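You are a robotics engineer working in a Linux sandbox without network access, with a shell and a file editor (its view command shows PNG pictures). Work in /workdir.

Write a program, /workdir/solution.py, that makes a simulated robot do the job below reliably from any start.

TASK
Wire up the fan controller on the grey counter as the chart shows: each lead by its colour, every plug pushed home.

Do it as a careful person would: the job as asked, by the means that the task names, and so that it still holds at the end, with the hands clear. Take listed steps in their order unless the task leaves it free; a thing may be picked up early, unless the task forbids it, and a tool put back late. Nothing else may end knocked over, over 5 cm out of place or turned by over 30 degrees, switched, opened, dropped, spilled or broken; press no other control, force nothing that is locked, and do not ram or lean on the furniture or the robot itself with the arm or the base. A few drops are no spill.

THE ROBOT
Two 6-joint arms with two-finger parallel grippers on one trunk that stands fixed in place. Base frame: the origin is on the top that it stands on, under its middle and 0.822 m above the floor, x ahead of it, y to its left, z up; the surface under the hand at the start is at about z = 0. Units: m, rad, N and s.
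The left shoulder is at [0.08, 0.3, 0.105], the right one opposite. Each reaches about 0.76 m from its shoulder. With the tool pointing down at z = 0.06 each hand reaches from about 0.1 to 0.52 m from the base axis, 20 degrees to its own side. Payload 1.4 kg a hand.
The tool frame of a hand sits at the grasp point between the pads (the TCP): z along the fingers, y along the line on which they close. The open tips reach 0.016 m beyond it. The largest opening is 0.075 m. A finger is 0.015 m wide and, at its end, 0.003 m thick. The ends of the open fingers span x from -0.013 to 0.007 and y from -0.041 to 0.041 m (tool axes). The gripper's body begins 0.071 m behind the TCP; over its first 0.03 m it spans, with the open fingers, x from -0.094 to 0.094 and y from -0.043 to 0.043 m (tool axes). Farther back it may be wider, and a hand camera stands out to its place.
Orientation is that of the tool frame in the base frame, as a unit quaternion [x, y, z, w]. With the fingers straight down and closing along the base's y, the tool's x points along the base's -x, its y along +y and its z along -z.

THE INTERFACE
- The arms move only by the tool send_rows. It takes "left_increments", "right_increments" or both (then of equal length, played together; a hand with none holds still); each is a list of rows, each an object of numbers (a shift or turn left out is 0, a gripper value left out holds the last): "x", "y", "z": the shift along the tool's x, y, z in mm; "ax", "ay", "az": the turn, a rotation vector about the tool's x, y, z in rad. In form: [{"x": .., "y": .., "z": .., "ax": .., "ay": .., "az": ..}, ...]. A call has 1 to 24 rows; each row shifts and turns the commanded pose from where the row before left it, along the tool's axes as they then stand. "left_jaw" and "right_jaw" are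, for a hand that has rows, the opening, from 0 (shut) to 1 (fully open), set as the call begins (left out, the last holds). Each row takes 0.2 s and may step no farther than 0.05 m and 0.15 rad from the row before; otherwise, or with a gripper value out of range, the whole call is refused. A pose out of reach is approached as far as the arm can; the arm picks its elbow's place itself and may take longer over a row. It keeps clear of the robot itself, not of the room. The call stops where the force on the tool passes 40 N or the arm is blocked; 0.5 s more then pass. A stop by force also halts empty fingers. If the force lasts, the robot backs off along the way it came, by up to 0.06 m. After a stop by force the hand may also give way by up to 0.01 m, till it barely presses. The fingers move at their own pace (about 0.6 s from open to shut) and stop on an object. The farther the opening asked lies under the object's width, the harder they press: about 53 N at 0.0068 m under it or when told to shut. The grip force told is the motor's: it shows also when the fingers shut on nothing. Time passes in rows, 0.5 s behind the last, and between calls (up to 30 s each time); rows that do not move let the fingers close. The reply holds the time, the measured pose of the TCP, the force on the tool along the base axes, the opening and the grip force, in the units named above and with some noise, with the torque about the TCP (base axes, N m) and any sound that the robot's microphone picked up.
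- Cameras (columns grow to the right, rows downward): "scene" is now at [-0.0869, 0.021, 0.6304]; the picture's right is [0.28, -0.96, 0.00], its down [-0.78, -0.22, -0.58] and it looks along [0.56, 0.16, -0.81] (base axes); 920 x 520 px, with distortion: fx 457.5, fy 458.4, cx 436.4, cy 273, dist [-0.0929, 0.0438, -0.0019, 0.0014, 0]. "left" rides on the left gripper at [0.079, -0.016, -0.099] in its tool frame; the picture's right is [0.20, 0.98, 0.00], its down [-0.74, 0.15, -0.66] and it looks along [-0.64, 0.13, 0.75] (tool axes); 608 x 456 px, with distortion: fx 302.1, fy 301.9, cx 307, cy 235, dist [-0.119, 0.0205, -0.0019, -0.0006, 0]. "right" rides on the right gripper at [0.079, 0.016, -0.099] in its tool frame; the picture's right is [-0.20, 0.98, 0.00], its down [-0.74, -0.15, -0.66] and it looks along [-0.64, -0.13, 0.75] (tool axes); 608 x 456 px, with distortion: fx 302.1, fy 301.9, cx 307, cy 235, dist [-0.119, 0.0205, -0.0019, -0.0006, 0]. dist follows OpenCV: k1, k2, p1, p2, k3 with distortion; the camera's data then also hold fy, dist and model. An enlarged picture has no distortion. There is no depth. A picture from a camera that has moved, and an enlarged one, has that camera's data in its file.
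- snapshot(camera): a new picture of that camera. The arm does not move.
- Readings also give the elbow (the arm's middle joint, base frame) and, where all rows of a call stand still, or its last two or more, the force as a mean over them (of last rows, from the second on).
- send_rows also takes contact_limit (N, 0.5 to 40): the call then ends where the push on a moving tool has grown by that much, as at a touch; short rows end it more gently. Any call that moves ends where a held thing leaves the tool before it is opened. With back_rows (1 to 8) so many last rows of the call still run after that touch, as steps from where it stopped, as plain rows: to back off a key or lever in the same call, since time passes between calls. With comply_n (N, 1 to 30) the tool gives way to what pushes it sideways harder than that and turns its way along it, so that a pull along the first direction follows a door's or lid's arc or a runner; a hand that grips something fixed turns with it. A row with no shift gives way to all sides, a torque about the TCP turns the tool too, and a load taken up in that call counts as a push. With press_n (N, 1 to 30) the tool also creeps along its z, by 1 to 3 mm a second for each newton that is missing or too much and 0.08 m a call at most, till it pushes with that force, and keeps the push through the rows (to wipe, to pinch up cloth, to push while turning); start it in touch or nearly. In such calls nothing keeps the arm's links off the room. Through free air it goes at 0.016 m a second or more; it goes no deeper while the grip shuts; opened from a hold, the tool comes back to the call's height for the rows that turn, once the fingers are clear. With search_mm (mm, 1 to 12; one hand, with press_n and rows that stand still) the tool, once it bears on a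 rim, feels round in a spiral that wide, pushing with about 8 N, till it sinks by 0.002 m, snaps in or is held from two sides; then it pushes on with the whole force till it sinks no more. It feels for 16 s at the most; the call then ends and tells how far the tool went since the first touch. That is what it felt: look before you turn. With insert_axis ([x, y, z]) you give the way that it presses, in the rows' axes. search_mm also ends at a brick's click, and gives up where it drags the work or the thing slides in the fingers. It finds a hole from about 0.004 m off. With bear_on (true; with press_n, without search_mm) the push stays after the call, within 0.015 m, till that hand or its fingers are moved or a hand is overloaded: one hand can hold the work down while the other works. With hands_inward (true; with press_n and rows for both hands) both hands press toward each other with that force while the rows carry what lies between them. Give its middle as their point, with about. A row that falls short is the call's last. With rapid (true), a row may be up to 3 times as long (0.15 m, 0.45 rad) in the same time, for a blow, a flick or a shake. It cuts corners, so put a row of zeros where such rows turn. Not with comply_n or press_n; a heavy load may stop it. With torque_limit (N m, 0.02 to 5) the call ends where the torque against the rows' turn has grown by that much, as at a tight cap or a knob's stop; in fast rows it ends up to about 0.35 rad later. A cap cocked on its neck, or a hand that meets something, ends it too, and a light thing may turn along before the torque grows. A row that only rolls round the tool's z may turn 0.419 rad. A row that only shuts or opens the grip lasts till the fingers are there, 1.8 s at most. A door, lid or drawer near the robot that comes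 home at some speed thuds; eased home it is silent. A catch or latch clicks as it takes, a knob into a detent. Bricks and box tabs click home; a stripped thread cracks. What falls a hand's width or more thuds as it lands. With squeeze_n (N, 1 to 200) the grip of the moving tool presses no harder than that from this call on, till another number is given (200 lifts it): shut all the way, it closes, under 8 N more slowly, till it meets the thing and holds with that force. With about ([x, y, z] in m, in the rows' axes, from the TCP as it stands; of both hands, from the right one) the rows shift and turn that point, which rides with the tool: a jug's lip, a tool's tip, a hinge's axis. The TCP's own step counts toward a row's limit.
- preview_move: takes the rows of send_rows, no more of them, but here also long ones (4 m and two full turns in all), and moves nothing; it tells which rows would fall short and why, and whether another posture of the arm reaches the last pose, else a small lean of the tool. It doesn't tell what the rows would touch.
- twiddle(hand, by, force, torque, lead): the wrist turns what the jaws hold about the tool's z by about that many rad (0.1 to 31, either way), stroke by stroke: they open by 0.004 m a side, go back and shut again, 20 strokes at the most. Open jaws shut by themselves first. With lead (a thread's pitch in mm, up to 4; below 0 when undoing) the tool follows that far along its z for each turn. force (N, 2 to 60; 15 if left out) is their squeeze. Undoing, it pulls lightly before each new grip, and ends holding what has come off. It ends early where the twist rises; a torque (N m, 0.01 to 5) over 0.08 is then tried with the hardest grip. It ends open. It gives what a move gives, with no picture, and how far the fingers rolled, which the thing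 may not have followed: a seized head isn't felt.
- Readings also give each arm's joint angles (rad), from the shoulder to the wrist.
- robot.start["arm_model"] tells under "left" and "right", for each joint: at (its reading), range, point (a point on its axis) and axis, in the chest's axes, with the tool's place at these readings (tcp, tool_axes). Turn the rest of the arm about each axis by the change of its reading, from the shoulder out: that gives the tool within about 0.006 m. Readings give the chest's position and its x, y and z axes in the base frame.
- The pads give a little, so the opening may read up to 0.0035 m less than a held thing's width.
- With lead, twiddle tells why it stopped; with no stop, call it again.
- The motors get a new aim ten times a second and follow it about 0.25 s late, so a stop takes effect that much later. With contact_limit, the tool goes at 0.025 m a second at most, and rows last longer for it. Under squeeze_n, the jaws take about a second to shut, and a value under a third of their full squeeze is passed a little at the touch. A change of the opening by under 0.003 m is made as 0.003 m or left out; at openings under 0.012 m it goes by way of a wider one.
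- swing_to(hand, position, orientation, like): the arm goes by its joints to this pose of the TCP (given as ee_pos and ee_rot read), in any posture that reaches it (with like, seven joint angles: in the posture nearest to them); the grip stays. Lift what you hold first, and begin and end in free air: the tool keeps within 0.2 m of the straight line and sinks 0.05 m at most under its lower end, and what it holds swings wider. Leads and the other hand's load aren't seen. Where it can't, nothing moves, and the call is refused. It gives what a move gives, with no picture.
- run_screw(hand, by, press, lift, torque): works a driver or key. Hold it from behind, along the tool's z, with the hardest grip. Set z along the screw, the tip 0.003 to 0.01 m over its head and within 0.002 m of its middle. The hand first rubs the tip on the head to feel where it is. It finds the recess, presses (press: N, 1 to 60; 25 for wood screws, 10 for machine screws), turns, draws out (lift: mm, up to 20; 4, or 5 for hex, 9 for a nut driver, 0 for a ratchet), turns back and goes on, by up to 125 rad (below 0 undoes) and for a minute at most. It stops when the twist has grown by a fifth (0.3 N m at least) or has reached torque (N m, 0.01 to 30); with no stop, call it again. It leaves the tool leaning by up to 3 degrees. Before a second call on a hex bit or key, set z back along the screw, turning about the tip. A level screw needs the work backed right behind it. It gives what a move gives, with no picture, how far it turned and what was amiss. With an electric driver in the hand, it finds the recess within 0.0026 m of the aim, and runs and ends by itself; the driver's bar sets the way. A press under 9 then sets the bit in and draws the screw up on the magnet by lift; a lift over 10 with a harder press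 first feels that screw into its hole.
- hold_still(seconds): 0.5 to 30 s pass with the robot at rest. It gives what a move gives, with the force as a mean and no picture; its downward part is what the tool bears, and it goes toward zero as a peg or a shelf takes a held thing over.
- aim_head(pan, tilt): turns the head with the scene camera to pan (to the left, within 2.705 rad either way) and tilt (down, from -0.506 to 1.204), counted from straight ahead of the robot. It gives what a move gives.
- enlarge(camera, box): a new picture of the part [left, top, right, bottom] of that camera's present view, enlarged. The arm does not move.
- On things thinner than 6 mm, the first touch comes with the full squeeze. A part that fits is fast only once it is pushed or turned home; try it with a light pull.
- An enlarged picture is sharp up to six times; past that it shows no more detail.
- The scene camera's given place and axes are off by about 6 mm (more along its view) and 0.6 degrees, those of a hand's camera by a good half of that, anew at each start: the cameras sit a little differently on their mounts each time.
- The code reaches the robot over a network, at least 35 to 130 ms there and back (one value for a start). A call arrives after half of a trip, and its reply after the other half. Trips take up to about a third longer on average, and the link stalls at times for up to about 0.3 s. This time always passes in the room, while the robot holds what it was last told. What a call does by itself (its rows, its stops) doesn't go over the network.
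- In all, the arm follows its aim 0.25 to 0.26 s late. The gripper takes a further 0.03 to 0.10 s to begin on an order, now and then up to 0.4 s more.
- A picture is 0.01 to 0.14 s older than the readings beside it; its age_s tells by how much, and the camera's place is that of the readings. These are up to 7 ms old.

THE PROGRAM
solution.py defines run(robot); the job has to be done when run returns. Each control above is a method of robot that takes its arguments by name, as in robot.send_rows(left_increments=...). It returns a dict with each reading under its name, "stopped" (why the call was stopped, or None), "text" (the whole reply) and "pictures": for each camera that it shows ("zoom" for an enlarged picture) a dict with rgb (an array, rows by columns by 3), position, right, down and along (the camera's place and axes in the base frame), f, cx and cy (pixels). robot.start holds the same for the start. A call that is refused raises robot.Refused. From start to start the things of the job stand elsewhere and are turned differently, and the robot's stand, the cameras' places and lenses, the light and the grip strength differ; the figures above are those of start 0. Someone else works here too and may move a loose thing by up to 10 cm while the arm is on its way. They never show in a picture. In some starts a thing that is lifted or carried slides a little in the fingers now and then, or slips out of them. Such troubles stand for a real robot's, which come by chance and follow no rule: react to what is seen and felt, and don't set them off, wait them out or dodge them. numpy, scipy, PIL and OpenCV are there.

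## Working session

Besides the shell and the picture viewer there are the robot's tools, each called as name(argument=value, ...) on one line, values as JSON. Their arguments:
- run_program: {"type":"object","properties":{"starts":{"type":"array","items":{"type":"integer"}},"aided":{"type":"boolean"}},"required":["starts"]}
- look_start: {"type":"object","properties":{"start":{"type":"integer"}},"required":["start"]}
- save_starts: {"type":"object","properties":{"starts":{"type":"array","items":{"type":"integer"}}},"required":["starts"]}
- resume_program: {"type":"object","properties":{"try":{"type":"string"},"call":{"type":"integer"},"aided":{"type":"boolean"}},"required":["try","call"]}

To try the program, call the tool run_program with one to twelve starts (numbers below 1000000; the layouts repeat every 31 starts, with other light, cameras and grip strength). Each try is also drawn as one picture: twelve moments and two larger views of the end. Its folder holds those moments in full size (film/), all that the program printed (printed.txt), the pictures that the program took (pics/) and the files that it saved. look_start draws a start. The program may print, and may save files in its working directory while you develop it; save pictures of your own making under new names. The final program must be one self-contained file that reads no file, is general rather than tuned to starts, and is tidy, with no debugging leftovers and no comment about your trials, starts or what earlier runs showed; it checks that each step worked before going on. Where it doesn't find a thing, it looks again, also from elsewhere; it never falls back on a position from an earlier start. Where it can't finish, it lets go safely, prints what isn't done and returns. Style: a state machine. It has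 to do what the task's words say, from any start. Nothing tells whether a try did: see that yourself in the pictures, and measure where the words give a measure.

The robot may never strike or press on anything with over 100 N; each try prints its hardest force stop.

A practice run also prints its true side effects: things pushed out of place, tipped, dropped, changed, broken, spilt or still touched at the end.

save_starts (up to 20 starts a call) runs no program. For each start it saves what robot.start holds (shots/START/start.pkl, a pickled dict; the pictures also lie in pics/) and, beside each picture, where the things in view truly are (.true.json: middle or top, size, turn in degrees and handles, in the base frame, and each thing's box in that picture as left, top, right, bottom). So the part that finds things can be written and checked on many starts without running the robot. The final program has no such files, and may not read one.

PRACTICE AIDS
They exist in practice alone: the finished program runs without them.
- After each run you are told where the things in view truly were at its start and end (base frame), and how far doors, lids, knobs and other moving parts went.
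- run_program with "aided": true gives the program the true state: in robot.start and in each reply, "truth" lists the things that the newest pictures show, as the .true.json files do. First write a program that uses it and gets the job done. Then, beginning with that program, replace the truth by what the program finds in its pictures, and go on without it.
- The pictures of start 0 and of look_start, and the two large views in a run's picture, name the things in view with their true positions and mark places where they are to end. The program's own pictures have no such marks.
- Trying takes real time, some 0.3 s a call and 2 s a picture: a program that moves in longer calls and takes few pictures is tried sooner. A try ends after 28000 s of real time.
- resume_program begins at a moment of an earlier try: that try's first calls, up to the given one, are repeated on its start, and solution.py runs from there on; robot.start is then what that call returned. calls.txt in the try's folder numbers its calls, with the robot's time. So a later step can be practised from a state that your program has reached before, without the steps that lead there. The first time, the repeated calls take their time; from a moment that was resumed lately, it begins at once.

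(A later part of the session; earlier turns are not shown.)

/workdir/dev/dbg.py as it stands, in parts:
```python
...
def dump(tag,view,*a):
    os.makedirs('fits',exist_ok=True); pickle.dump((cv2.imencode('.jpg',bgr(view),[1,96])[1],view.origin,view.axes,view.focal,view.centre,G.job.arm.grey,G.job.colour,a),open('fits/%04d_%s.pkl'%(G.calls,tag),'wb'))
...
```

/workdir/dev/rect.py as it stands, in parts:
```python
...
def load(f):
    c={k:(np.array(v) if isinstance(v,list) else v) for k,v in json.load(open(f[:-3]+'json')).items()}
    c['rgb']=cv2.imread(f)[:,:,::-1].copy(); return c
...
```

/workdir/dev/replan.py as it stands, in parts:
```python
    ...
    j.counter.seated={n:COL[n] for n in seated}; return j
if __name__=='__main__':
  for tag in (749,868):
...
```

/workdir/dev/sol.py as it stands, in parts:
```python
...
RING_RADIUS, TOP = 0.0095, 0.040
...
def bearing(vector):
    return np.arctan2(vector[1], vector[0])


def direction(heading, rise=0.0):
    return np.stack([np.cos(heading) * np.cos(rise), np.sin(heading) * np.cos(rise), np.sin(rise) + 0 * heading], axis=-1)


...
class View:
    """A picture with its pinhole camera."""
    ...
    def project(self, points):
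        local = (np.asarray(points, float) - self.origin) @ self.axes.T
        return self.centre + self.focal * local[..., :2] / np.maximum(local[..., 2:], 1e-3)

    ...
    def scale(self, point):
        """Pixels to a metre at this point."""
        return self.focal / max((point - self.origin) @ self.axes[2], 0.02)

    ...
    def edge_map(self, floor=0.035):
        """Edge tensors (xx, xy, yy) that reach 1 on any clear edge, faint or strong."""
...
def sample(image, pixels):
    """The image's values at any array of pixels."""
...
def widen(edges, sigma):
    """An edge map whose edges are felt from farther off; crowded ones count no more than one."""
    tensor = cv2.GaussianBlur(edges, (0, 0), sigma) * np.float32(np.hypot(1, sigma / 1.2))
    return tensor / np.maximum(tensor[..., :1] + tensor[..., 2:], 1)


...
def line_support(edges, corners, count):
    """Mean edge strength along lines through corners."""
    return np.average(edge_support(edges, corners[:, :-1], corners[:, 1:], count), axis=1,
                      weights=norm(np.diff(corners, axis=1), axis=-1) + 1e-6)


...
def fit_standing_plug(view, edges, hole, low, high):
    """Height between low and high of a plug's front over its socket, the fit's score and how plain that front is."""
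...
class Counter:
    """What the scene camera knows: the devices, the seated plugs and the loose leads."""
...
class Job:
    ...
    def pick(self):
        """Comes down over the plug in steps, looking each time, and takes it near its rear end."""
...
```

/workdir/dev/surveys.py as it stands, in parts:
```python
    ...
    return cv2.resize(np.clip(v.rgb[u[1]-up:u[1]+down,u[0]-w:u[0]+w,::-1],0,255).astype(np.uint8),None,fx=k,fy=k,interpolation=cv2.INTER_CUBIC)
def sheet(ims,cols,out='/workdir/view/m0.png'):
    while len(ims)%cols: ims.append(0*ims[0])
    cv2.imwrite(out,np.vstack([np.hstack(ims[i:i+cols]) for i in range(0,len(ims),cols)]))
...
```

```bash
cd /workdir && grep -n "def find_hole" -A95 dev/parts/20_vision.py; grep -n "def socket_view" -B30 -A50 dev/parts/40_world.py
```

```text
444:def find_hole(view, guess, reach):
445-    """The middle of the dark hole in a bright ring within reach of guess, and how much brighter the ring is."""
446-    middles = guess + lattice(*[np.arange(-reach, reach, 0.00025)] * 2, [0])
447-    holes, rings = (sample(view.rgb.min(axis=2), view.project(ring_points(middles, 0 * middles[:, :2], radius, 16)))
448-                    for radius in (0.0015, 0.005))
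449-    contrast = rings.min(axis=1) / (holes.mean(axis=1) + 10)
450-    return np.average(middles, axis=0, weights=np.maximum(contrast - 0.9 * contrast.max(), 1e-9)), contrast.max()
451-
452-
453-def fit_standing_plug(view, edges, hole, low, high):
454-    """Height between low and high of a plug's front over its socket, the fit's score and how plain that front is."""
455-    wide = widen(edges, 2.5)
456-
457-    def outline(trials, edges):
458-        axes = unit(np.column_stack([trials[:, 1:3], -np.ones(len(trials))]))
459-        front, back = ridge_points(view, hole - trials[:, :1] * axes, axes, trials[:, 3], (0, BODY))
460-        return line_support(edges, front, 6), edge_support(edges, front, back, 10).mean(axis=1), line_support(edges, back, 6)
461-
462-    def score(trials, edges):
463-        return (np.average(outline(trials, edges), axis=0, weights=(2, 3, 1)) - trials[:, 1:3] ** 2 @ [6, 2]
464-                - 200 * abs(trials[:, 0] - np.clip(trials[:, 0], low, high)))
465-
466-    spread = np.array([(high - low) / 3, 0.03, 0.03, 0.3])
467-    pose, _ = climb(lambda t: score(t, wide), [(low + high) / 2, 0, 0, 0.25], spread, 6, 80)
468-    pose, value = climb(lambda t: score(t, edges), pose, spread / 3, 6, 80)
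469-    return pose[0], value, outline(pose[None], edges)[0][0]
470-
471-
472-def stands_high(view, hole, grey):
473-    """Whether the plug in a socket plainly stands off the ring, with no cable across its foot."""
474-    edges = view.edge_map(0.015)
475-    front = direction(bearing(view.origin - hole) + np.linspace(-0.7, 0.7, 9))
476-    rim = line_support(widen(edges, 1.5), view.project(hole + RING_RADIUS * front)[None], 3)[0]
477-    face = sample(view.rgb / grey, view.project(hole + np.linspace(0.0055, 0.008, 4)[:, None, None] * front[2:-2]))
478-    if rim < 0.4 or np.percentile(face.min(axis=2) / face.max(axis=2), 10) < 0.75:
479-        return False
480-    (_, home, _), (_, high, plain) = (fit_standing_plug(view, edges, hole, *span) for span in ((-0.001, 0.001), (0.002, 0.007)))
481-    return high > home + 0.1 and plain > 0.45
482-
483-
484-def fit_panel(view):
485-    """Place of the controller's middle socket, the turn of the panel and the fit's score, from the scene picture."""
486-    step = 0.001
487-    xs, ys = np.arange(0.15, 0.72, step), np.arange(-0.45, 0.70, step)
488-    plane = np.stack(np.broadcast_arrays(xs[:, None], ys, TOP), axis=-1)
489-    top_view = sample(view.rgb.min(axis=2), view.project(plane))
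490-    radius = np.hypot(*np.mgrid[-13:14, -13:14]) * step
491-    ring = (ramp(radius, RING_RADIUS + 0.0007, RING_RADIUS - 0.0007) * ramp(radius, 0.001, 0.004)).astype(np.float32)
492-    likeness = np.maximum(np.pad(cv2.matchTemplate(top_view, ring, cv2.TM_CCOEFF_NORMED), 13), 0) ** 2
493-    layout = np.array(list(SOCKETS.values()))
494-
495-    def score(trials, image):
496-        cos, sin = trials[:, 3:] * np.cos(trials[:, 2:3]), trials[:, 3:] * np.sin(trials[:, 2:3])
497-        x = trials[:, :1] + cos * layout[:, 0] - sin * layout[:, 1]
498-        y = trials[:, 1:2] + sin * layout[:, 0] + cos * layout[:, 1]
499-        return sample(image, np.stack([y - ys[0], x - xs[0]], axis=-1) / step).mean(axis=1)
500-
501-    grid = lattice(np.arange(0.18, 0.48, 0.004), np.arange(-0.05, 0.40, 0.004), np.linspace(-0.2, 0.2, 21), [1])
502-    wide = cv2.GaussianBlur(cv2.dilate(likeness, np.ones((5, 5), np.uint8)), (0, 0), 2)
503-    scores = np.concatenate([score(part, wide) for part in np.array_split(grid, 10)])
504-    pose, _ = climb(lambda trials: score(trials, wide), grid[scores.argmax()], [0.002, 0.002, 0.01, 0.01], 6)
505-    pose, value = climb(lambda trials: score(trials, likeness), pose, [0.001, 0.001, 0.004, 0.004], 8)
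506-    return pose[:2], pose[2], value
52-        return self.origin + np.asarray(points, float) @ self.axes.T
53-
54-    def to_panel(self, points):
55-        return (np.asarray(points, float) - self.origin) @ self.axes
56-
57-    def socket(self, name):
58-        return self.to_base([*SOCKETS[name], TOP])
59-
60-    def walls(self):
61-        """Points along the upper edges of the cases, each with the direction into its wall."""
62-        for x0, x1, y0, y1, top in CASES:
63-            for x in np.linspace(x0 + 0.019, x1 - 0.019, 3):
64-                yield self.to_base([x, y0, top]), self.axes[:, 1]
65-                yield self.to_base([x, y1, top]), -self.axes[:, 1]
66-            for y in np.linspace(y0 + 0.019, y1 - 0.019, int((y1 - y0) / 0.024)):
67-                yield self.to_base([x1, y, top]), -self.axes[:, 0]
68-
69-    def aim(self, pan, tilt):
70-        self.robot.aim_head(pan=pan, tilt=tilt)
71-        self.lens = View.of(self.robot.snapshot(camera="scene")["pictures"]["scene"])
72-
73-    def photograph(self):
74-        """Takes a sharp picture of the working area."""
75-        corners = self.lens.project([[0.05, 0.62, 0], [0.6, 0.62, TOP], [0.6, -0.36, TOP], [0.05, -0.25, 0]])
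76-        low, high = np.maximum(corners.min(axis=0), 0), np.minimum(corners.max(axis=0), self.lens.rgb.shape[1::-1])
77-        self.view = mosaic(self.robot, "scene", low, high)
78-        bare = lattice(np.linspace(0.1, 0.45, 40), np.linspace(-0.2, 0.2, 40), [0])
79-        self.grey = np.median(sample(self.view.rgb, self.view.project(bare)), axis=0)
80-        self.maps = {}
81-
82:    def socket_view(self, name):
83-        """A sharp picture of a socket and of what stands in it."""
84-        middle = self.socket(name) + 0.01 * UP
85-        view = close_up(self.robot, "scene", self.lens, middle, 150)
86-        return view.around(middle, int(0.03 * view.scale(middle)))
87-
88-    def find_devices(self):
89-        self.photograph()
90-        place, turn, score = fit_panel(self.view)
91-        if score < 0.45:
92-            return False
93-        self.origin, self.axes = np.array([*place, 0]), about(2, turn)
94-        self.holes = {name: find_hole(self.socket_view(name), self.socket(name), 0.01)[0] for name in SOCKETS}
95-        devices = self.cover(np.vstack([CASES, TABS, BACKDROP]), 0.004)
96-        for colour in PIN_LENGTH:
97-            fixed = (devices & (self.view.colour_map(colour, self.grey) > 0.3)).astype(np.uint8)
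98-            for hand, radius in (("left", 0.04), ("right", 0.06)) if colour == "white" else ():
99-                for point in link_points(hand, PARK[hand]):
100-                    pixel = self.view.project(point).astype(int).tolist()
101-                    cv2.circle(fixed, pixel, int(radius * self.view.scale(point)), 1, -1)
102-            self.fixed_colours[colour] = cv2.dilate(fixed, np.ones((3, 3), np.uint8)) > 0
103-        return True
104-
105-    def cover(self, blocks, margin):
106-        """The pixels of the scene picture that show these blocks."""
107-        image = np.zeros(self.view.rgb.shape[:2], np.uint8)
108-        for x0, x1, y0, y1, top in blocks:
109-            corners = list(product((x0 - margin, x1 + margin), (y0 - margin, y1 + margin), (0, top + margin)))
110-            cv2.fillConvexPoly(image, cv2.convexHull(self.view.project(self.to_base(corners)).astype(np.int32)), 1)
111-        return image > 0
112-
113-    def colour_map(self, colour):
114-        if colour not in self.maps:
115-            self.maps[colour] = self.view.colour_map(colour, self.grey) * ~self.fixed_colours[colour]
116-        return self.maps[colour]
117-
118-    def resting_place(self, view, pixel):
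119-        """Where the sight line through a pixel first comes within a plug's radius of the counter or a case."""
120-        points = np.array([view.at_height(pixel, height) for height in np.linspace(TOP + 0.006, 0.006, 21)])
121-        meets = block_distance(self.to_panel(points), CASES) < 0.0062
122-        point = points[meets.argmax() if meets.any() else -1]
123-        on_counter = 0 < point[0] < self.origin[0] + 0.27 and -0.45 < point[1] < 0.68
124-        return point if on_counter and block_distance(point, ROBOT_FEET) > 0 else None
125-
126-    def sight_margin(self, camera, points):
127-        """How far the lines from a camera to these points on the counter pass from the upper edges of the cases."""
128-        rays = camera - points
129-        return block_distance(self.to_panel(points + rays * (TOP - 0.002 - points[..., 2:]) / rays[..., 2:]), CASES)
130-
131-    def in_sight(self, points):
132-        """Which of these points on the counter the scene camera sees past the cases and the parked arms."""
```

```bash
cd /workdir && grep -n "left_high\|stand/" -B3 -A6 dev/dbg.py | head -80; for r in runs/074*; do echo $r $(ls $r/stand | wc -l); grep -c "high " $r/log.txt; done; grep "high" runs/074_start248/log.txt | head -60
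```

```text
67-hook(Arm,'steer',a_steer)
68-def a_cal(r,views): L('  camera',mm(r[0]),round(r[1],2))
69-def a_high(r,view,hole,grey):
70:    c=G.job.counter; name=min(c.holes,key=lambda n:norm(c.holes[n]-hole)); os.makedirs('stand',exist_ok=True); label=name in G.left_high
71:    pickle.dump((name,label,r,np.clip(view.rgb,0,255).astype(np.uint8),view.origin,view.axes,view.focal,view.centre,hole,grey),open('stand/%04d.pkl'%G.calls,'wb'))
72-    if r or label: L('  high',name,'label',label,'seen',r)
73:G.left_high={}
74-hook(sol,'stands_high',a_high)
75-def a_panel(r,view): L('  panel',mm(r[0]),np.degrees(r[1]).round(1),round(r[2],2))
76-hook(Counter,'loose_plugs',a_loose); hook(sol,'fit_loose_plug',a_fit); hook(sol,'fit_held_plug',a_held); hook(sol,'fit_ring',a_ring); hook(sol,'fit_hand_camera',a_cal); hook(sol,'fit_panel',a_panel)
77-class Stop(Exception): pass
78-def state(name):
79-    f=getattr(Job,name)
runs/074_start248 146
18
runs/074_start249 171
47
runs/074_start250 142
7
runs/074_start251 162
12
runs/074_start252 151
18
runs/074_start253 149
11
runs/074_start254 138
6
runs/074_start255 148
15
runs/074_start256 245
60
runs/074_start273 149
2
 313  410  409   left high battery POWER [0.2 0.1] 3
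 324  421  418   high battery POWER label True seen True
 402  523  507   high battery POWER label True seen True
 506  665  625   left high blower FAN [1.2 0. ] 5
 519  676  636   high blower FAN label True seen True
 537  714  671   high blower FAN label True seen True
 575  773  732   high blower FAN label True seen True
 680  913  849   high blower FAN label True seen True
 824 1109 1019   left high buzzer ALARM [6.4 0.7] 7
 839 1119 1032   high buzzer ALARM label True seen False
 877 1164 1067   high buzzer ALARM label True seen False
 962 1270 1170   high buzzer ALARM label True seen False
1430 1846 1707   left high controller PIT [5.8 1.1] 12
1450 1856 1724   high controller PIT label True seen True
1537 1975 1826   left high hub PIT [6.6 0.3] 12
1557 1985 1840   high controller PIT label True seen True
1558 1985 1841   high hub PIT label True seen True
1598 2026 1866   high hub PIT label True seen True
```

```bash
cd /workdir && sed -n 150,241p dev/parts/40_world.py; sed -n 264,420p dev/parts/50_job.py
```

```text
                                                     centre, axis, 0.006, 0.3, 0.003)
                plugs.append(Plug(centre, axis, (outline + score) / 2))
        plugs.sort(key=lambda plug: -plug.score)
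        return [plug for plug in plugs[:3] if plug.score > max(plugs[0].score - 0.15, 0.62)]

    def cable(self, colour):
        """The pieces of that lead's cable that lie on the open counter."""
        pieces = find_cable(self.view, self.colour_map(colour), self.to_base([-0.05, 0, 0]), 0.5)
        return [Cable(centre, axis) for centre, axis in pieces
                if (place := self.resting_place(self.view, self.view.project(centre))) is not None and place[2] < 0.008]

    def strands(self, colour):
        """The pixels of each connected part of a lead in the scene picture."""
        solid = cv2.morphologyEx((self.colour_map(colour) > 0.5).astype(np.uint8), cv2.MORPH_OPEN, np.ones((3, 3)))
        count, labels, stats, _ = cv2.connectedComponentsWithStats(solid)
        return (labels == label for label in range(1, count) if stats[label, cv2.CC_STAT_AREA] > 300)

    def covered(self, colour, others):
        """Whether one of these other leads lies over this one, and so parts it in the picture."""
        over = np.zeros(self.view.rgb.shape[:2], np.uint8)
        for strand in (strand for other in others for strand in self.strands(other)):
            over |= strand
        over = cv2.dilate(over, np.ones((3, 3))) > 0
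        leads = over | (self.colour_map(colour) > 0.5)
        distances = [cv2.distanceTransform((~strand).astype(np.uint8), cv2.DIST_L2, 5)[leads]
                     for strand in self.strands(colour)]
        ways = (first + second for first, second in combinations(distances, 2))
        return any(way.min() < 50 and np.any(way[over[leads]] < way.min() + 2) for way in ways)

    def looks_empty(self, name):
        """Whether a socket that had its plug shows its dark hole in its bright ring again, with no plug over it."""
        middles = self.socket(name) + lattice(*[np.linspace(-0.004, 0.004, 9)] * 2, [0])
        rings = ring_points(middles, np.zeros((len(middles), 2)), 0.006, 16)
        holes, rings = (sample(self.view.rgb, self.view.project(points)) for points in (middles, rings))
        body = self.view.project(self.socket(name) + lattice([0], [-0.002, 0.002], np.linspace(0.01, 0.025, 6)))
        return ((rings.min(axis=(1, 2)) / (holes.max(axis=1) + 10)).max() > 1.55
                and sample(self.colour_map(self.seated[name]), body).mean() < 0.4)

    def looks_raised(self, name):
        """Whether a seated plug has been drawn partly out."""
        return stands_high(self.socket_view(name), self.holes[name], self.grey)

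    def clutter(self, colours):
        """A function that gives the distance of points on the counter from the nearest of these leads."""
        xs, ys = np.arange(-0.05, 0.65, 0.002), np.arange(-0.5, 0.75, 0.002)
        pixels = self.view.project(np.stack(np.broadcast_arrays(xs[:, None], ys, 0.003), axis=-1))
        leads = sample(np.max([self.colour_map(colour) for colour in colours], axis=0), pixels) > 0.6
        distance = cv2.distanceTransform((~leads).astype(np.uint8), cv2.DIST_L2, 3) * 0.002
        return lambda points: sample(distance, (points[:, 1::-1] - [ys[0], xs[0]]) / 0.002)

    def clearance(self, place, axes, opening=PICK_OPENING, tip=PINCH):
        """The distance of the hand, and of the tip of what it holds, from devices, seated plugs and the robot's feet."""
        centres, radii = hand_balls(place, axes, opening)
        centres, radii = np.vstack([centres, place + axes @ tip]), np.append(radii, 0.002)
        standing = [(x - 0.006, x + 0.006, y - 0.006, y + 0.006, TOP + 0.045) for x, y in map(SOCKETS.get, self.seated)]
        distance = np.minimum(block_distance(self.to_panel(centres), np.vstack([CASES, BACKDROP, *standing])),
                              block_distance(centres, ROBOT_FEET))
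        return (distance - radii).min()

    def arch_distance(self, points, finishing=None):
        """How far points are from the upright planes in which the finished leads arch, and one that is being finished."""
        distance = np.ones(len(points))
        for _, *ends in WIRING:
            if set(ends) <= {*self.seated, finishing}:
                start, end = (self.socket(name)[:2] for name in ends)
                part = np.clip((points[:, :2] - start) @ (end - start) / norm(end - start) ** 2, 0, 1)
                distance = np.minimum(distance, norm(points[:, :2] - start - part[:, None] * (end - start), axis=1))
        return distance

    def intrusion(self, place, axes, finishing=None):
        """How much of the hand (0 to 1) is among those arches; a lead that is pushed over stays bent."""
        centres, radii = hand_balls(place, axes, PICK_OPENING)
        return ramp(self.arch_distance(centres, finishing) - radii, 0.05, 0).mean()

    def route(self, hand, start, end, tip):
        """Postures from one to another, round the front of the finished leads and as low as clears everything."""
        def cost(corners):
            poses = [forward(hand, joints) for joints in steps_through(corners, 8)]
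            return sum(norm(place - before[0]) * (1 + 15 * self.intrusion(place, axes))
                       for before, (place, axes) in zip(poses, poses[1:]))

        front = [self.to_base([-0.13, y, 0.1]) for y in (-0.24, -0.1, 0.04, 0.18)]
        options = [[start, *(moved(hand, start + (end - start) * (index + 1) / (count + 1), place)
                             for index, place in enumerate(places)), end]
                   for count in range(3) for places in permutations(front, count)]
        level = steps_through(min((way for way in options if all(joints is not None for joints in way)), key=cost), 6)
        lowest = min(forward(hand, joints)[0][2] for joints in (start, end))
        for height in np.linspace(max(lowest, 0.08), 0.2, 6):
            way = [at_height(hand, joints, height) for joints in level]
            if all(self.clearance(*forward(hand, joints), tip=tip) > 0.025 for joints in way[1:-1]):
                break
        return [*way, end]

    def spread_plans(self, plug):
        """Ways to open a lead out: one plug is laid well away from the other, which can then go to the present socket."""
        socket, other, poses = self.counter.socket(self.socket), self.twin(plug), []
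        for cost, rest, spring in self.resting_poses(plug):
            apart, span = norm(rest.centre - other.centre), norm(rest.centre - socket)
            depth = self.counter.to_panel(rest.centre)[0]
            if 0.14 < apart < 0.3 and 0.13 < span < 0.38 and depth < -0.09:
                poses.append((cost + 5 * (max(0.18 - apart, 0) + max(span - 0.33, 0) + max(depth + 0.11, 0)), rest, spring))
        return self.lay_plans(plug, sorted(poses, key=lambda pose: pose[0]))

    def clearing_plans(self, plug):
        """Ways for the right hand to lay a plug in the open on its own side."""
        poses = [(cost, rest) for cost, rest, _ in self.resting_poses(plug)
                 if np.all(self.counter.to_panel(rest.centre)[:2] < [-0.085, -0.22])]
        for cost, rest in poses:
            grips = [Grip("right", tilt, 0, flipped) for tilt, flipped in product(LAY_TILTS, (False, True))]
            if plans := [Plan(cost + effort, plug, grip, rest) for grip in grips
                         if self.awkwardness(rest, grip) < 0.05 and (effort := self.effort(plug, grip)) < np.inf]:
                return plans
        return []

    def tug_plans(self, plug):
        """Ways to draw a plug into the open by its cable; an unseen one is taken to be far from the seated end."""
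        counter, options = self.counter, []
        clutter = counter.clutter([colour for colour in PIN_LENGTH if colour != self.colour])
        for cable in counter.cable(self.colour):
            behind = (plug.centre - cable.centre) @ plug.axis if plug else 1
            away = (norm(cable.centre - plug.centre + 0.03 * plug.axis) if plug
                    else max(0.3 - norm(cable.centre - counter.socket(self.other_end)), 0) / 2)
            if behind > 0.026 and away < 0.13:
                cost = 7 * away + 0.5 * ramp(clutter(cable.centre[None])[0], 0.02, 0.008)
                options += [(cost + self.effort(cable, grip := Grip(hand, tilt, 0, flipped)), cable, grip)
                            for hand, tilt, flipped in product(SIDE, LAY_TILTS[:3], (False, True))]
        for effort, cable, grip in sorted(options, key=lambda option: option[0])[:4]:
            part = plug or cable
            poses = [pose for pose in self.resting_poses(part) if norm(pose[1].centre - part.centre) > 0.07]
            if effort < np.inf and (plan := self.lay_plan(part, grip, poses, cable)):
                return [replace(plan, cost=plan.cost + effort + 0.5)]
        return []

    def hoist_plans(self, plug):
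        """Ways to take the lead by the middle of its cable, clear of the other leads; it comes down clear of the cases."""
        counter = self.counter
        clutter = counter.clutter([colour for colour in PIN_LENGTH if colour != self.colour])
        middles = [(15 * (0.23 - length) + 2 * ramp(clutter(cable.centre[None])[0], 0.025, 0.005), cable)
                   for cable in counter.cable(self.colour) if 0.11 < (length := self.shorter_end(cable)) < 0.26]
        forth = max(counter.to_panel(plug.centre)[0] - 0.07, 0) * counter.axes[:, 0]
        return [Plan(cost + effort + self.awkwardness(rest, grip), cable, grip, rest)
                for cost, cable in middles for rest in [Cable(cable.centre - forth, cable.axis)]
                for hand, tilt, flipped in product(SIDE, LAY_TILTS, (False, True))
                if (effort := self.effort(cable, grip := Grip(hand, tilt, 0, flipped)) + abs(tilt)) < np.inf]

    def shorter_end(self, cable):
        """How far a piece of the lead's cable is from its nearer plug."""
        return min(norm(cable.centre - plug.centre) for plug in self.plugs[:2])

    def lookout(self, point):
        """The arm and posture whose camera looks at this point from near and along the rows, high over the leads."""
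        options = []
        for arm, turn, tilt, back, aside in product(self.arms.values(), np.linspace(-1.8, 1.8, 9), np.linspace(-0.6, 0.9, 5),
                                                    np.arange(-0.1, 0.4, 0.05), np.linspace(-0.12, 0.12, 5)):
            place = point + [-back, aside, LOOKOUT_HEIGHT]
            axes = tool_axes(bearing(shoulder(arm.hand) - place) + turn, tilt)
            if (joints := inverse(arm.hand, place, axes, 0.05)) is not None:
                sight = point - place - axes @ arm.lens.origin
                off_middle = norm(arm.lens.axes @ axes.T @ unit(sight) - [0, -0.15, 1])
                crowding = ramp(self.counter.clearance(place, axes), 0.04, 0.02) + ramp(joints[2], 2.3, 2.6)
                options.append((norm(sight[:2]) + abs(sight[0]) + max(off_middle, 0.2) + crowding, arm, joints))
        return min(options, key=lambda option: option[0])[1:]

    def find_plugs(self):
        """The loose plugs of the present lead in the scene picture."""
        counter = self.counter
        self.plugs = counter.loose_plugs(self.colour, counter.view, counter.colour_map(self.colour), counter.grey)
        return self.plugs

    def tries_at(self, plug):
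        """How often a plug was tried for at this place."""
        return sum(norm(centre - plug.centre) < 0.015 for centre, _ in self.tries)

    def choose(self, planner, plugs):
        """Gets ready for the cheapest plan that the planner has for these plugs; the state that begins it, or None."""
        options = [(plan.cost + (15 * max(0.8 - plug.score, 0) if plug else 0), plan)
                   for plug in plugs for plan in planner(plug)]
        if not options:
            return None
        self.planner, self.plan = planner, min(options, key=lambda option: option[0])[1]
        self.tries.append((self.plan.plug.centre, self.plan.grip))
        self.use(self.arms[self.plan.grip.hand])
        self.held, self.turnings, self.stalls, self.approaches, self.sweeps = None, 0, 0, 0, 0
        return self.tug if isinstance(self.plan.plug, Cable) else self.pick

    # ---- looking with the hand camera

    def sight_plug(self, expected, width, *ranges):
        """The loose plug that is expected; it is sought within these ranges of place, heading and depth in turn."""
        view = self.arm.look_at(expected.centre, width)
        mask, found = view.colour_map(self.colour, self.arm.grey, True), []
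        for reach, turn, depth in ranges:
            found.append(Plug(*fit_loose_plug(view, mask, self.colour, expected.centre, expected.axis, reach, turn, depth)))
            if found[-1].score > 0.82:
                break
        return max(found, key=lambda plug: plug.score)

    def sight_held(self, usual, doubt, width=180):
        """Fits the plug in the fingers in a close picture, which it returns."""
        arm = self.arm
        if not arm.holds_plug():
            raise Setback("the plug has left the fingers")
        view = arm.look(held_pose(usual[None] - [0.004, 0, 0, 0, 0, 0])[0][0], width)
        mask = view.colour_map(self.colour, arm.grey, True)
        fit = fit_held_plug(view, mask, self.colour, usual, doubt)
        if fit[1] < (self.held.score - 0.12 if self.held else 0.8):
            other = fit_held_plug(view, mask, self.colour, usual, DOUBT_SLIPPED)
            fit = other if other[1] > max(fit[1] + 0.12, 0.72) else fit
        if fit[1] > max(0.55, self.held.score - 0.3 if doubt is DOUBT_FIRM else 0):
            self.held = Held(self.colour, *fit)
        elif doubt is not DOUBT_FIRM:
            raise Setback("the plug is not properly in the fingers")
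        return view

    def sight_socket(self, doubt, width=180):
        """Fits the held plug and the socket's ring, whose face also tells the true vertical; False if the ring is hidden."""
        view = self.sight_held(self.held.pose, DOUBT_FIRM, width)
        arm, held = self.arm, self.held
        hidden = np.zeros(view.rgb.shape[:2], np.uint8)
        corners = np.hstack(ridge_points(view, held.front[None], held.axis[None], held.pose[5:], (0, BODY)))[0]
        cv2.fillConvexPoly(hidden, cv2.convexHull(corners.astype(np.int32)), 1)
        view, hidden = arm.in_base(view, self.axes), cv2.dilate(hidden, np.ones((7, 7))) > 0
        fit = fit_ring(view, self.ring, self.ring_radius, doubt, hidden, arm.grey)
        if fit[2] < 0.55 and doubt is not RING_SOUGHT and self.depth < -0.002:
            other = fit_ring(view, self.ring, self.ring_radius, RING_ASTRAY, hidden, arm.grey)
            fit = other if other[2] > max(fit[2] + 0.15, 0.5) else fit
        ring, up, score = fit
        if seen := score > (0.5 if doubt is RING_SOUGHT else 0.3):
            righting = turn_between(up, UP)
            self.ring, self.level = arm.place + righting @ (ring - arm.place), righting @ self.level
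        return seen

    def gauge_ring(self):
        """Corrects the ring's distance from the camera while the pin's tip rests on it."""
        scale = np.clip(1 + self.depth / (self.camera - self.ring)[2], 0.95, 1.05)
        self.ring, self.ring_radius = self.camera + scale * (self.ring - self.camera), scale * self.ring_radius

    @property
    def axes(self):
        """The tool's true axes."""
        return self.level @ self.arm.axes

    @property
    def camera(self):
        return self.arm.place + self.axes @ self.arm.lens.origin

    @property
    def to_hole(self):
        """The way from the pin's tip to the middle of the socket's face."""
```

```bash
cd /workdir && cat > dev/cal.py <<'E'
import sys,glob,pickle,collections; sys.path.insert(0,'/workdir/dev')
import numpy as np
items=[]
for f in sorted(glob.glob('runs/074_*/stand/*.pkl')):
    d=pickle.load(open(f,'rb')); items.append((f,)+d[:3])
c=collections.Counter()
col=lambda n:{'PIT':'yellow','MEAT':'green','ALARM':'white','FAN':'blue','POWER':'red','LIGHT':'orange'}[n.split()[1]]
for f,n,l,r in items: c[col(n),l,bool(r)]+=1
for k in sorted(c): print(k,c[k])
for f,n,l,r in items:
    if l!=r: print(f,n,l,r)
E
python dev/cal.py
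```

```text
('blue', False, False) 332
('blue', True, False) 27
('blue', True, True) 49
('green', False, False) 124
('green', True, False) 2
('green', True, True) 12
('orange', False, False) 207
('orange', True, True) 4
('red', False, False) 445
('red', True, False) 20
('red', True, True) 7
('white', False, False) 278
('white', True, False) 30
('white', True, True) 4
('yellow', False, False) 49
('yellow', True, True) 11
runs/074_start248/stand/0839.pkl buzzer ALARM True False
runs/074_start248/stand/0877.pkl buzzer ALARM True False
runs/074_start248/stand/0962.pkl buzzer ALARM True False
runs/074_start249/stand/0512.pkl battery POWER True False
runs/074_start249/stand/0579.pkl battery POWER True False
runs/074_start249/stand/0704.pkl battery POWER True False
runs/074_start249/stand/0742.pkl battery POWER True False
runs/074_start249/stand/0837.pkl battery POWER True False
runs/074_start249/stand/0840.pkl controller ALARM True False
runs/074_start249/stand/0871.pkl battery POWER True False
runs/074_start249/stand/0909.pkl battery POWER True False
runs/074_start249/stand/1039.pkl battery POWER True False
runs/074_start249/stand/1078.pkl battery POWER True False
runs/074_start249/stand/1116.pkl battery POWER True False
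runs/074_start249/stand/1197.pkl battery POWER True False
runs/074_start249/stand/1238.pkl battery POWER True False
runs/074_start249/stand/1320.pkl battery POWER True False
runs/074_start249/stand/1423.pkl battery POWER True False
runs/074_start249/stand/1513.pkl battery POWER True False
runs/074_start249/stand/1555.pkl battery POWER True False
runs/074_start249/stand/1636.pkl battery POWER True False
runs/074_start249/stand/1676.pkl battery POWER True False
runs/074_start249/stand/1788.pkl battery POWER True False
runs/074_start250/stand/0543.pkl blower FAN True False
runs/074_start250/stand/0765.pkl buzzer ALARM True False
runs/074_start250/stand/0803.pkl buzzer ALARM True False
runs/074_start250/stand/0842.pkl buzzer ALARM True False
runs/074_start250/stand/0922.pkl buzzer ALARM True False
runs/074_start251/stand/1630.pkl controller MEAT True False
runs/074_start251/stand/1737.pkl controller MEAT True False
runs/074_start252/stand/0736.pkl controller ALARM True False
runs/074_start252/stand/0776.pkl controller ALARM True False
runs/074_start252/stand/0851.pkl controller ALARM True False
runs/074_start252/stand/0915.pkl controller ALARM True False
runs/074_start252/stand/1007.pkl controller ALARM True False
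runs/074_start252/stand/1027.pkl controller ALARM True False
runs/074_start252/stand/1068.pkl controller ALARM True False
runs/074_start252/stand/1172.pkl controller ALARM True False
runs/074_start252/stand/1213.pkl controller ALARM True False
runs/074_start252/stand/1254.pkl controller ALARM True False
runs/074_start252/stand/1333.pkl controller ALARM True False
runs/074_start252/stand/1420.pkl controller ALARM True False
runs/074_start252/stand/1528.pkl controller ALARM True False
runs/074_start252/stand/1617.pkl controller ALARM True False
runs/074_start252/stand/1659.pkl controller ALARM True False
runs/074_start252/stand/1744.pkl controller ALARM True False
runs/074_start252/stand/1853.pkl controller ALARM True False
runs/074_start253/stand/1024.pkl controller ALARM True False
runs/074_start253/stand/1074.pkl controller ALARM True False
runs/074_start253/stand/1207.pkl controller ALARM True False
runs/074_start254/stand/0350.pkl battery POWER True False
runs/074_start254/stand/0913.pkl buzzer ALARM True False
runs/074_start255/stand/0689.pkl controller ALARM True False
runs/074_start256/stand/0394.pkl controller FAN True False
runs/074_start256/stand/0468.pkl controller FAN True False
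runs/074_start256/stand/0494.pkl controller FAN True False
runs/074_start256/stand/0612.pkl controller FAN True False
runs/074_start256/stand/0697.pkl controller FAN True False
runs/074_start256/stand/0736.pkl controller FAN True False
runs/074_start256/stand/0872.pkl controller FAN True False
runs/074_start256/stand/0991.pkl controller FAN True False
runs/074_start256/stand/1077.pkl controller FAN True False
runs/074_start256/stand/1121.pkl controller FAN True False
runs/074_start256/stand/1163.pkl controller FAN True False
runs/074_start256/stand/1208.pkl controller FAN True False
runs/074_start256/stand/1238.pkl controller FAN True False
runs/074_start256/stand/1272.pkl controller FAN True False
runs/074_start256/stand/1310.pkl controller FAN True False
runs/074_start256/stand/1356.pkl controller FAN True False
runs/074_start256/stand/1441.pkl controller FAN True False
runs/074_start256/stand/1485.pkl controller FAN True False
runs/074_start256/stand/1592.pkl controller FAN True False
runs/074_start256/stand/1637.pkl controller FAN True False
runs/074_start256/stand/1680.pkl controller FAN True False
runs/074_start256/stand/1723.pkl controller FAN True False
runs/074_start256/stand/1764.pkl controller FAN True False
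runs/074_start256/stand/1806.pkl controller FAN True False
runs/074_start256/stand/1891.pkl controller FAN True False
runs/074_start256/stand/2016.pkl controller FAN True False
```

```bash
cd /workdir && cat > dev/cal2.py <<'E'
import sys,glob,pickle,collections; sys.path.insert(0,'/workdir/dev')
import numpy as np, sol
from sol import *
from multiprocessing import Pool
def load(f):
    name,label,r,rgb,origin,axes,focal,centre,hole,grey=pickle.load(open(f,'rb'))
    return name,label,r,mk(rgb,origin,axes,focal,centre),hole,grey
import inspect
def mk(rgb,origin,axes,focal,centre):
    return View(rgb.astype(np.float32),origin,axes,focal,centre)
def feats(f):
    name,label,r,view,hole,grey=load(f)
    edges = view.edge_map(0.015)
    front = direction(bearing(view.origin - hole) + np.linspace(-0.7, 0.7, 9))
    rim = line_support(widen(edges, 1.5), view.project(hole + RING_RADIUS * front)[None], 3)[0]
    face = sample(view.rgb / grey, view.project(hole + np.linspace(0.0055, 0.008, 4)[:, None, None] * front[2:-2]))
    pale=np.percentile(face.min(axis=2) / face.max(axis=2), 10)
    a,b=(fit_standing_plug(view, edges, hole, *span) for span in ((-0.001, 0.001), (0.002, 0.007)))
    return f,name,label,bool(r),rim,pale,a,b
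if __name__=='__main__':
    fs=sorted(glob.glob('runs/074_*/stand/*.pkl'))
    with Pool(2) as p: out=p.map(feats,fs)
    pickle.dump(out,open('/tmp/feats.pkl','wb'))
E
sed -n 1,75p dev/parts/20_vision.py; time python dev/cal2.py
```

```text
# --------------------------------------------------------------------------- pictures

class View:
    """A picture with its pinhole camera."""

    def __init__(self, rgb, origin, axes, focal, centre):
        self.rgb, self.origin, self.axes = rgb, np.array(origin, float), np.array(axes, float)
        self.focal, self.centre = float(focal), np.array(centre, float)

    @classmethod
    def of(cls, picture):
        return cls(np.asarray(picture["rgb"], np.float32), picture["position"],
                   [picture["right"], picture["down"], picture["along"]],
                   picture["f"], (picture["cx"], picture["cy"]))

    def project(self, points):
        local = (np.asarray(points, float) - self.origin) @ self.axes.T
        return self.centre + self.focal * local[..., :2] / np.maximum(local[..., 2:], 1e-3)

    def ray(self, pixels):
        flat = (np.asarray(pixels, float) - self.centre) / self.focal
        return unit(flat @ self.axes[:2] + self.axes[2])

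    def at_height(self, pixels, height):
        ray = self.ray(pixels)
        return self.origin + ray * (height - self.origin[2]) / np.minimum(ray[..., 2:], -1e-3)

    def scale(self, point):
        """Pixels to a metre at this point."""
        return self.focal / max((point - self.origin) @ self.axes[2], 0.02)

    def around(self, point, half):
        """The part of the picture within half pixels of a point."""
        left, top = corner = np.maximum(self.project(point).astype(int) - half, 0)
        return View(self.rgb[top:top + 2 * half, left:left + 2 * half], self.origin, self.axes, self.focal,
                    self.centre - corner)

    def colour_map(self, colour, grey, close=False):
        """How much each pixel looks like that lead (0 to 1); grey is the counter's colour in this camera.

        In a close view white may be shaded: every grey counts as 1 and what is brighter than its surroundings as 2.
        """
        rgb = np.minimum(cv2.GaussianBlur(self.rgb, (0, 0), 0.7) / grey, 255 / grey.max()).astype(np.float32)
        hue, saturation, value = cv2.split(cv2.cvtColor(rgb, cv2.COLOR_RGB2HSV))
        if colour == "white":
            if close:
                return (ramp(value, 0.15, 0.3) * ramp(saturation, 0.45, 0.3)
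                        * (1 + ramp(value / np.median(value), 1.15, 1.45)))
            brightness = rgb.mean(axis=2)
            sheen = np.maximum(cv2.medianBlur(np.minimum(80 * brightness, 255).astype(np.uint8), 71) / np.float32(80), 1)
            return ramp(brightness / sheen, 1.13, 1.32) * ramp(saturation, 0.30, 0.20)
        low, high = HUES[colour]
        hue = (hue + 60) % 360 - 60
        if colour == "orange" and close:
            high += 11 * ramp(self.rgb[..., 0], 232, 244)  # where red is at its limit, orange looks yellowish
        return (ramp(hue, low - 3, low + 2) * ramp(hue, high + 3, high - 2)
                * ramp(saturation * np.maximum(value, 1), 0.2, 0.4) * ramp(value, 0.2, 0.4))

    def edge_map(self, floor=0.035):
        """Edge tensors (xx, xy, yy) that reach 1 on any clear edge, faint or strong."""
        image = cv2.GaussianBlur(np.sqrt(self.rgb + 10), (0, 0), 1.2)
        dx, dy = (cv2.Sobel(image, cv2.CV_32F, i, 1 - i, scale=0.125) for i in (1, 0))
        tensor = np.dstack([(a * b).mean(axis=2) for a, b in ((dx, dx), (dx, dy), (dy, dy))])
        strongest = cv2.dilate(tensor[..., 0] + tensor[..., 2], np.ones((7, 7), np.uint8))
        return tensor / (strongest + floor ** 2)[..., None]


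def stitch(views):
    """One view from several overlapping enlargements of the same camera, brought to the first one's exposure."""
    focal = views[0].focal
    low = np.min([-view.centre / view.focal for view in views], axis=0)
    high = np.max([(np.array(view.rgb.shape[1::-1]) - view.centre) / view.focal for view in views], axis=0)
    width, height = ((high - low) * focal).astype(int)
real	0m21.472s
user	0m39.666s
sys	0m1.493s
```

```bash
cd /workdir && cat > dev/cal3.py <<'E'
import sys,pickle,collections; sys.path.insert(0,'/workdir/dev')
import numpy as np,cv2
from cal2 import *
out=pickle.load(open('/tmp/feats.pkl','rb'))
def sheet(rows,path='view/m0.png',n=8):
    tiles=[]
    for f,name,label,r,rim,pale,a,b in rows:
        _,_,_,view,hole,grey=load(f)
        c=view.project(hole+0.008*UP).astype(int); h=int(0.022*view.scale(hole))
        t=np.clip(view.rgb,0,255).astype(np.uint8); t=cv2.copyMakeBorder(t,100,100,100,100,0)[c[1]-h+100:c[1]+h+100,c[0]-h+100:c[0]+h+100]
        t=cv2.resize(t,(200,200),interpolation=cv2.INTER_CUBIC); t=cv2.copyMakeBorder(t,0,40,0,0,0)
        cv2.putText(t,f'{f[14:17]} {f[-8:-4]} {name[:3]} L{int(label)} r{rim:.2f} p{pale:.2f}',(2,212),0,0.36,(255,255,255),1)
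        cv2.putText(t,f'h{a[1]:.2f}/{a[2]:.2f} {b[0]*1000:.1f}mm {b[1]:.2f}/{b[2]:.2f}',(2,230),0,0.38,(255,255,255),1)
        tiles.append(t)
    while len(tiles)%n: tiles.append(0*tiles[0])
    cv2.imwrite(path,np.vstack([np.hstack(tiles[i:i+n]) for i in range(0,len(tiles),n)])[...,::-1])
if __name__=='__main__':
    miss=[o for o in out if o[2] and not o[3]]
    by=collections.defaultdict(list)
    for o in miss: by[o[0][14:17],o[1]].append(o)
    rows=[o for v in by.values() for o in v[::max(1,len(v)//4)][:4]]
    sheet(rows)
E
python dev/cal3.py
```

```text
(no output)
```

View /workdir/view/m0.png

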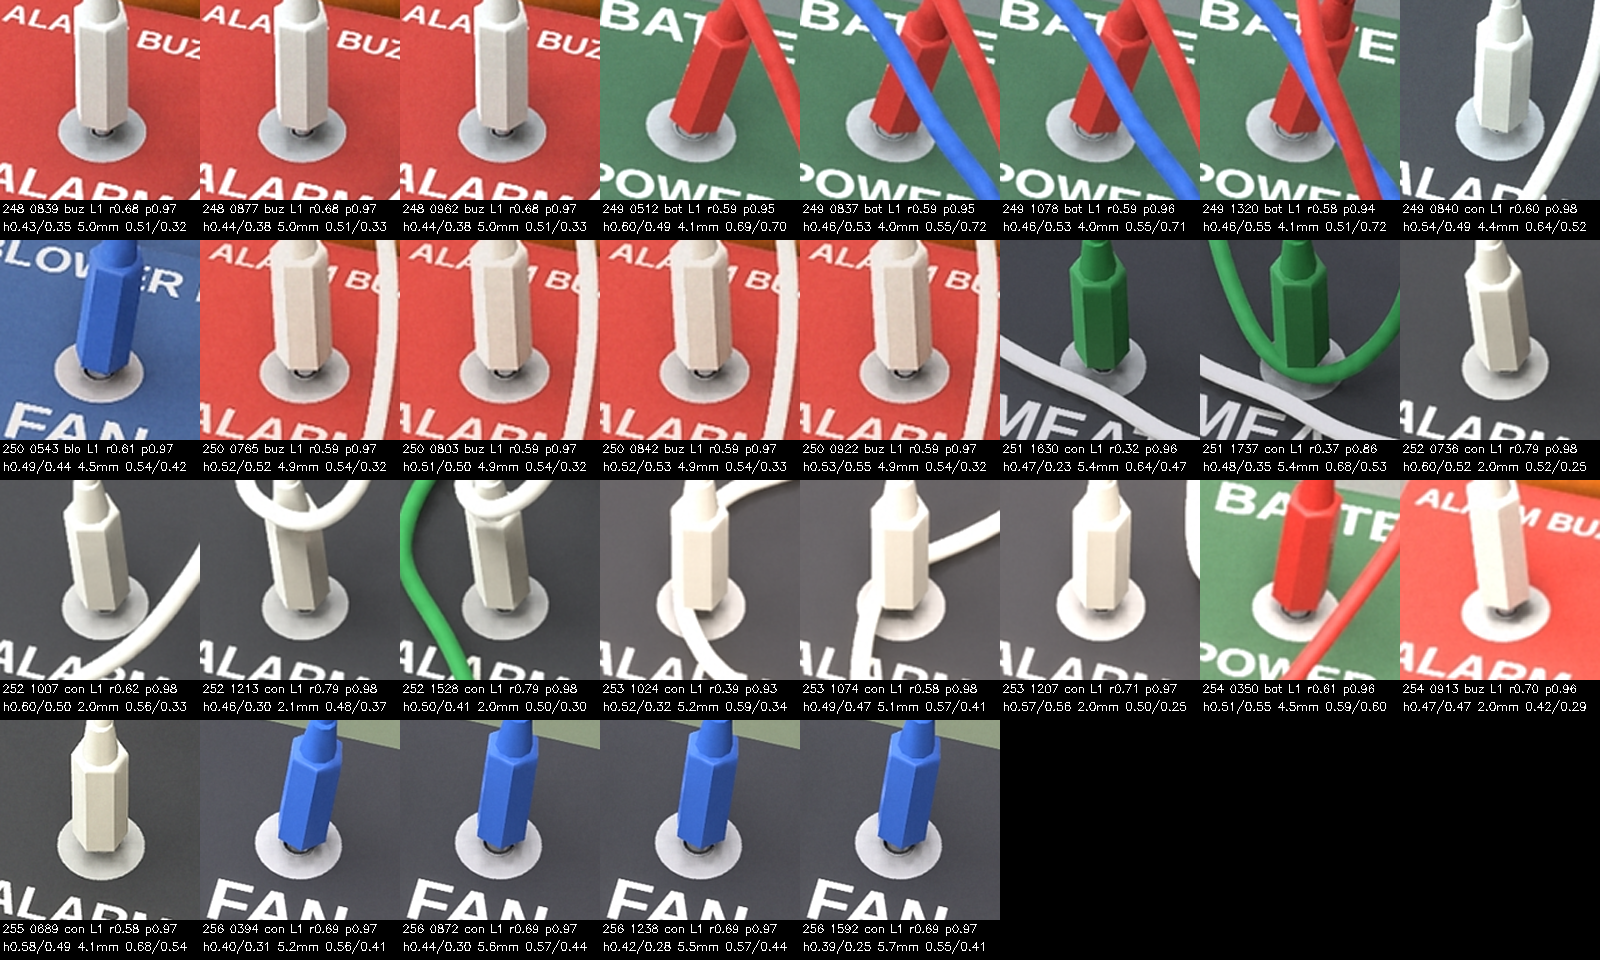

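```bash
cd /workdir && cat > /tmp/a.py <<'E'
import sys; sys.path.insert(0,'/workdir/dev')
from cal3 import *
home=[o for o in out if not o[2]]
by=collections.defaultdict(list)
for o in home: by[o[0][14:17],o[1]].append(o)
rows=[v[len(v)//2] for k,v in by.items() if 'ALARM' in k[1]][:20]+[v[0] for k,v in by.items() if 'ALARM' not in k[1]][::5][:20]
sheet(rows)
E
python /tmp/a.py
```

```text
(no output)
```

View /workdir/view/m0.png

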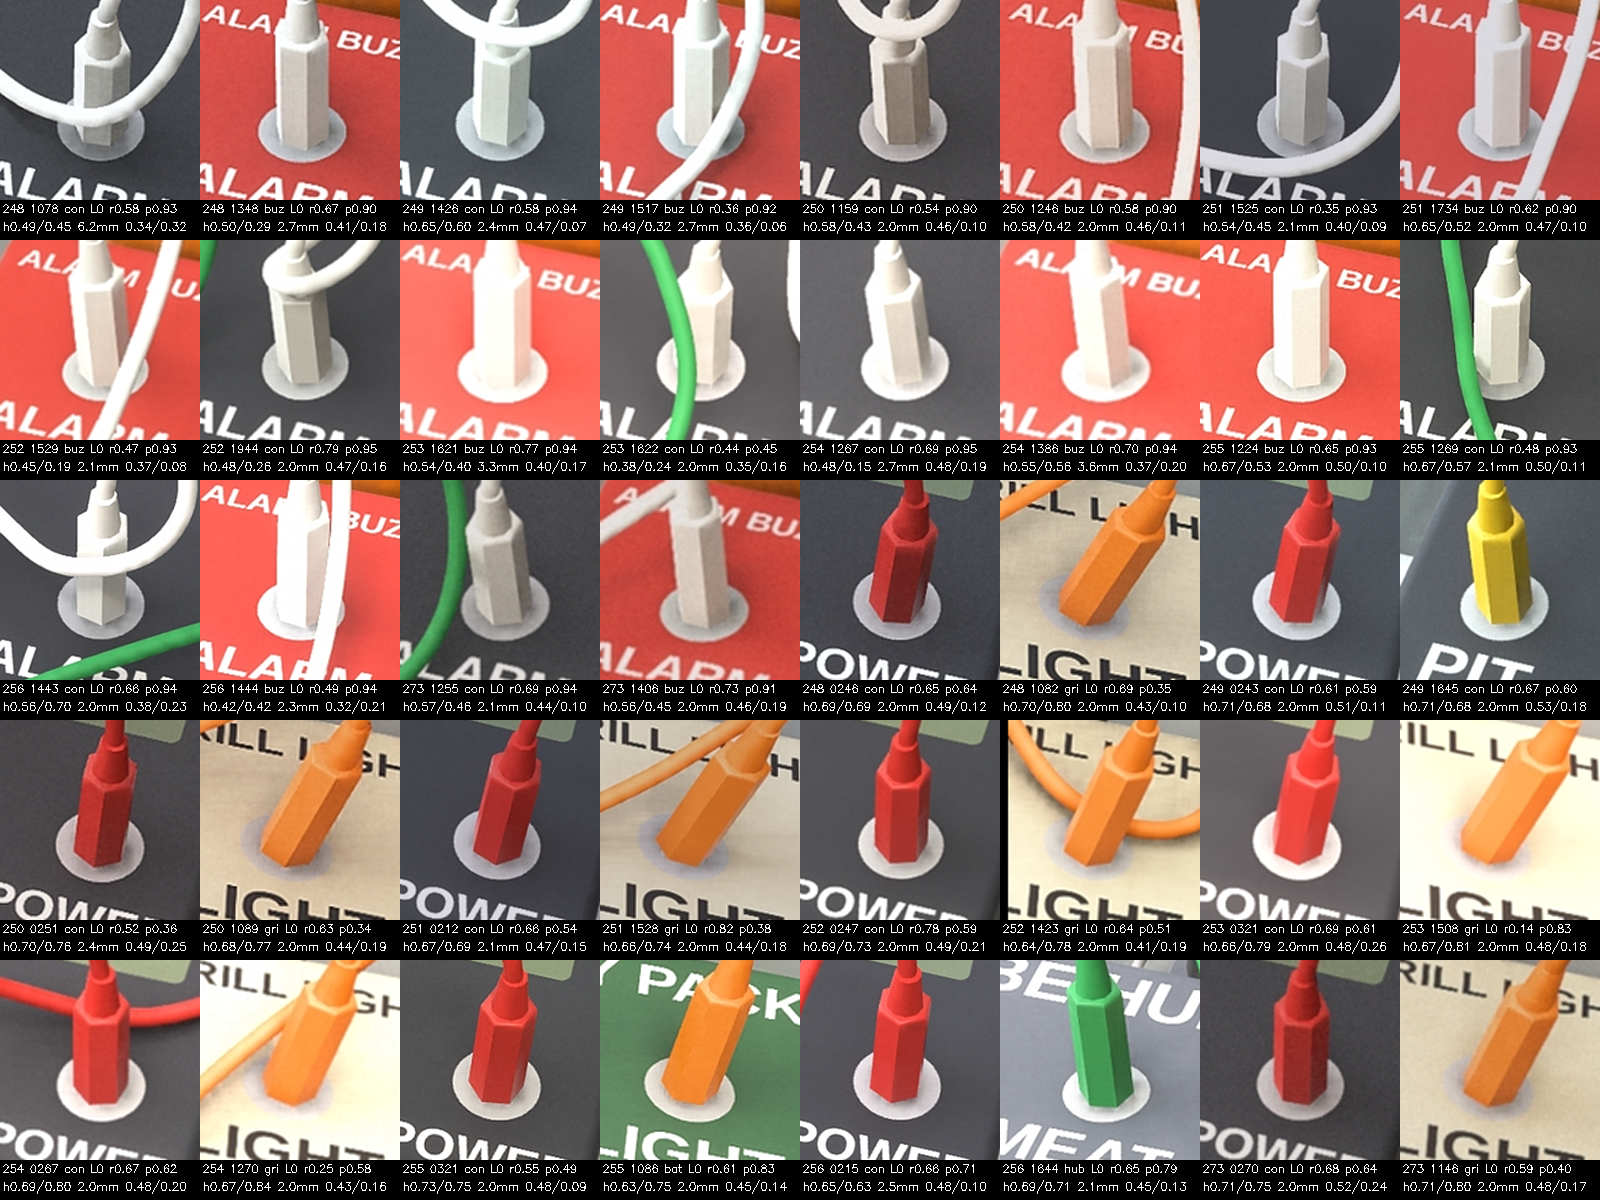

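```bash
cd /workdir && cat > /tmp/a.py <<'E'
import sys; sys.path.insert(0,'/workdir/dev')
from cal3 import *
import cal3
def gap(view,hole,grey):
    toward=direction(bearing(view.origin-hole)); side=np.cross(UP,toward)
    along=np.arange(-0.004,0.0056,0.00025)
    pts=hole+along[:,None,None]*toward+np.linspace(-0.0025,0.0025,11)[:,None]*side
    rgb=sample(view.rgb/grey,view.project(pts)); v=rgb.max(axis=2)
    before=np.maximum.accumulate(v,axis=0); after=np.maximum.accumulate(v[::-1],axis=0)[::-1]
    d=1-v/np.minimum(before,after)
    d=d[along>-0.001]
    col=d.max(axis=0)
    return np.sort(col)[-4], 
rows=[]
for o in out:
    name,label,r,view,hole,grey=load(o[0]); g=gap(view,hole,grey)
    rows.append((g[0],o))
pickle.dump(rows,open('/tmp/gap.pkl','wb'))
for w in (True,False):
  for l in (True,False):
    x=np.array([g for g,o in rows if ('ALARM' in o[1])==w and o[2]==l]); print('white' if w else 'col',l,len(x),np.percentile(x,[0,1,5,25,50,75,95,99,100]).round(2))
fa=sorted([r for r in rows if not r[1][2]],key=lambda r:-r[0])
seen=set(); pick=[]
for g,o in fa:
    k=(o[0][14:17],o[1])
    if k not in seen: seen.add(k); pick.append(o[:4]+(g,)+o[5:])
mi=sorted([r for r in rows if r[1][2]],key=lambda r:r[0]); seen=set(); p2=[]
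for g,o in mi:
    k=(o[0][14:17],o[1])
    if k not in seen: seen.add(k); p2.append(o[:4]+(g,)+o[5:])
sheet(pick[:16]+p2[:16])
E
python /tmp/a.py
```

```text
white True 34 [0.08 0.13 0.32 0.52 0.56 0.65 0.77 0.78 0.79]
white False 278 [0.   0.   0.01 0.02 0.02 0.03 0.1  0.17 0.19]
col True 132 [0.04 0.21 0.32 0.57 0.67 0.72 0.74 0.76 0.78]
col False 1157 [0.   0.01 0.01 0.06 0.09 0.12 0.17 0.24 0.26]
```

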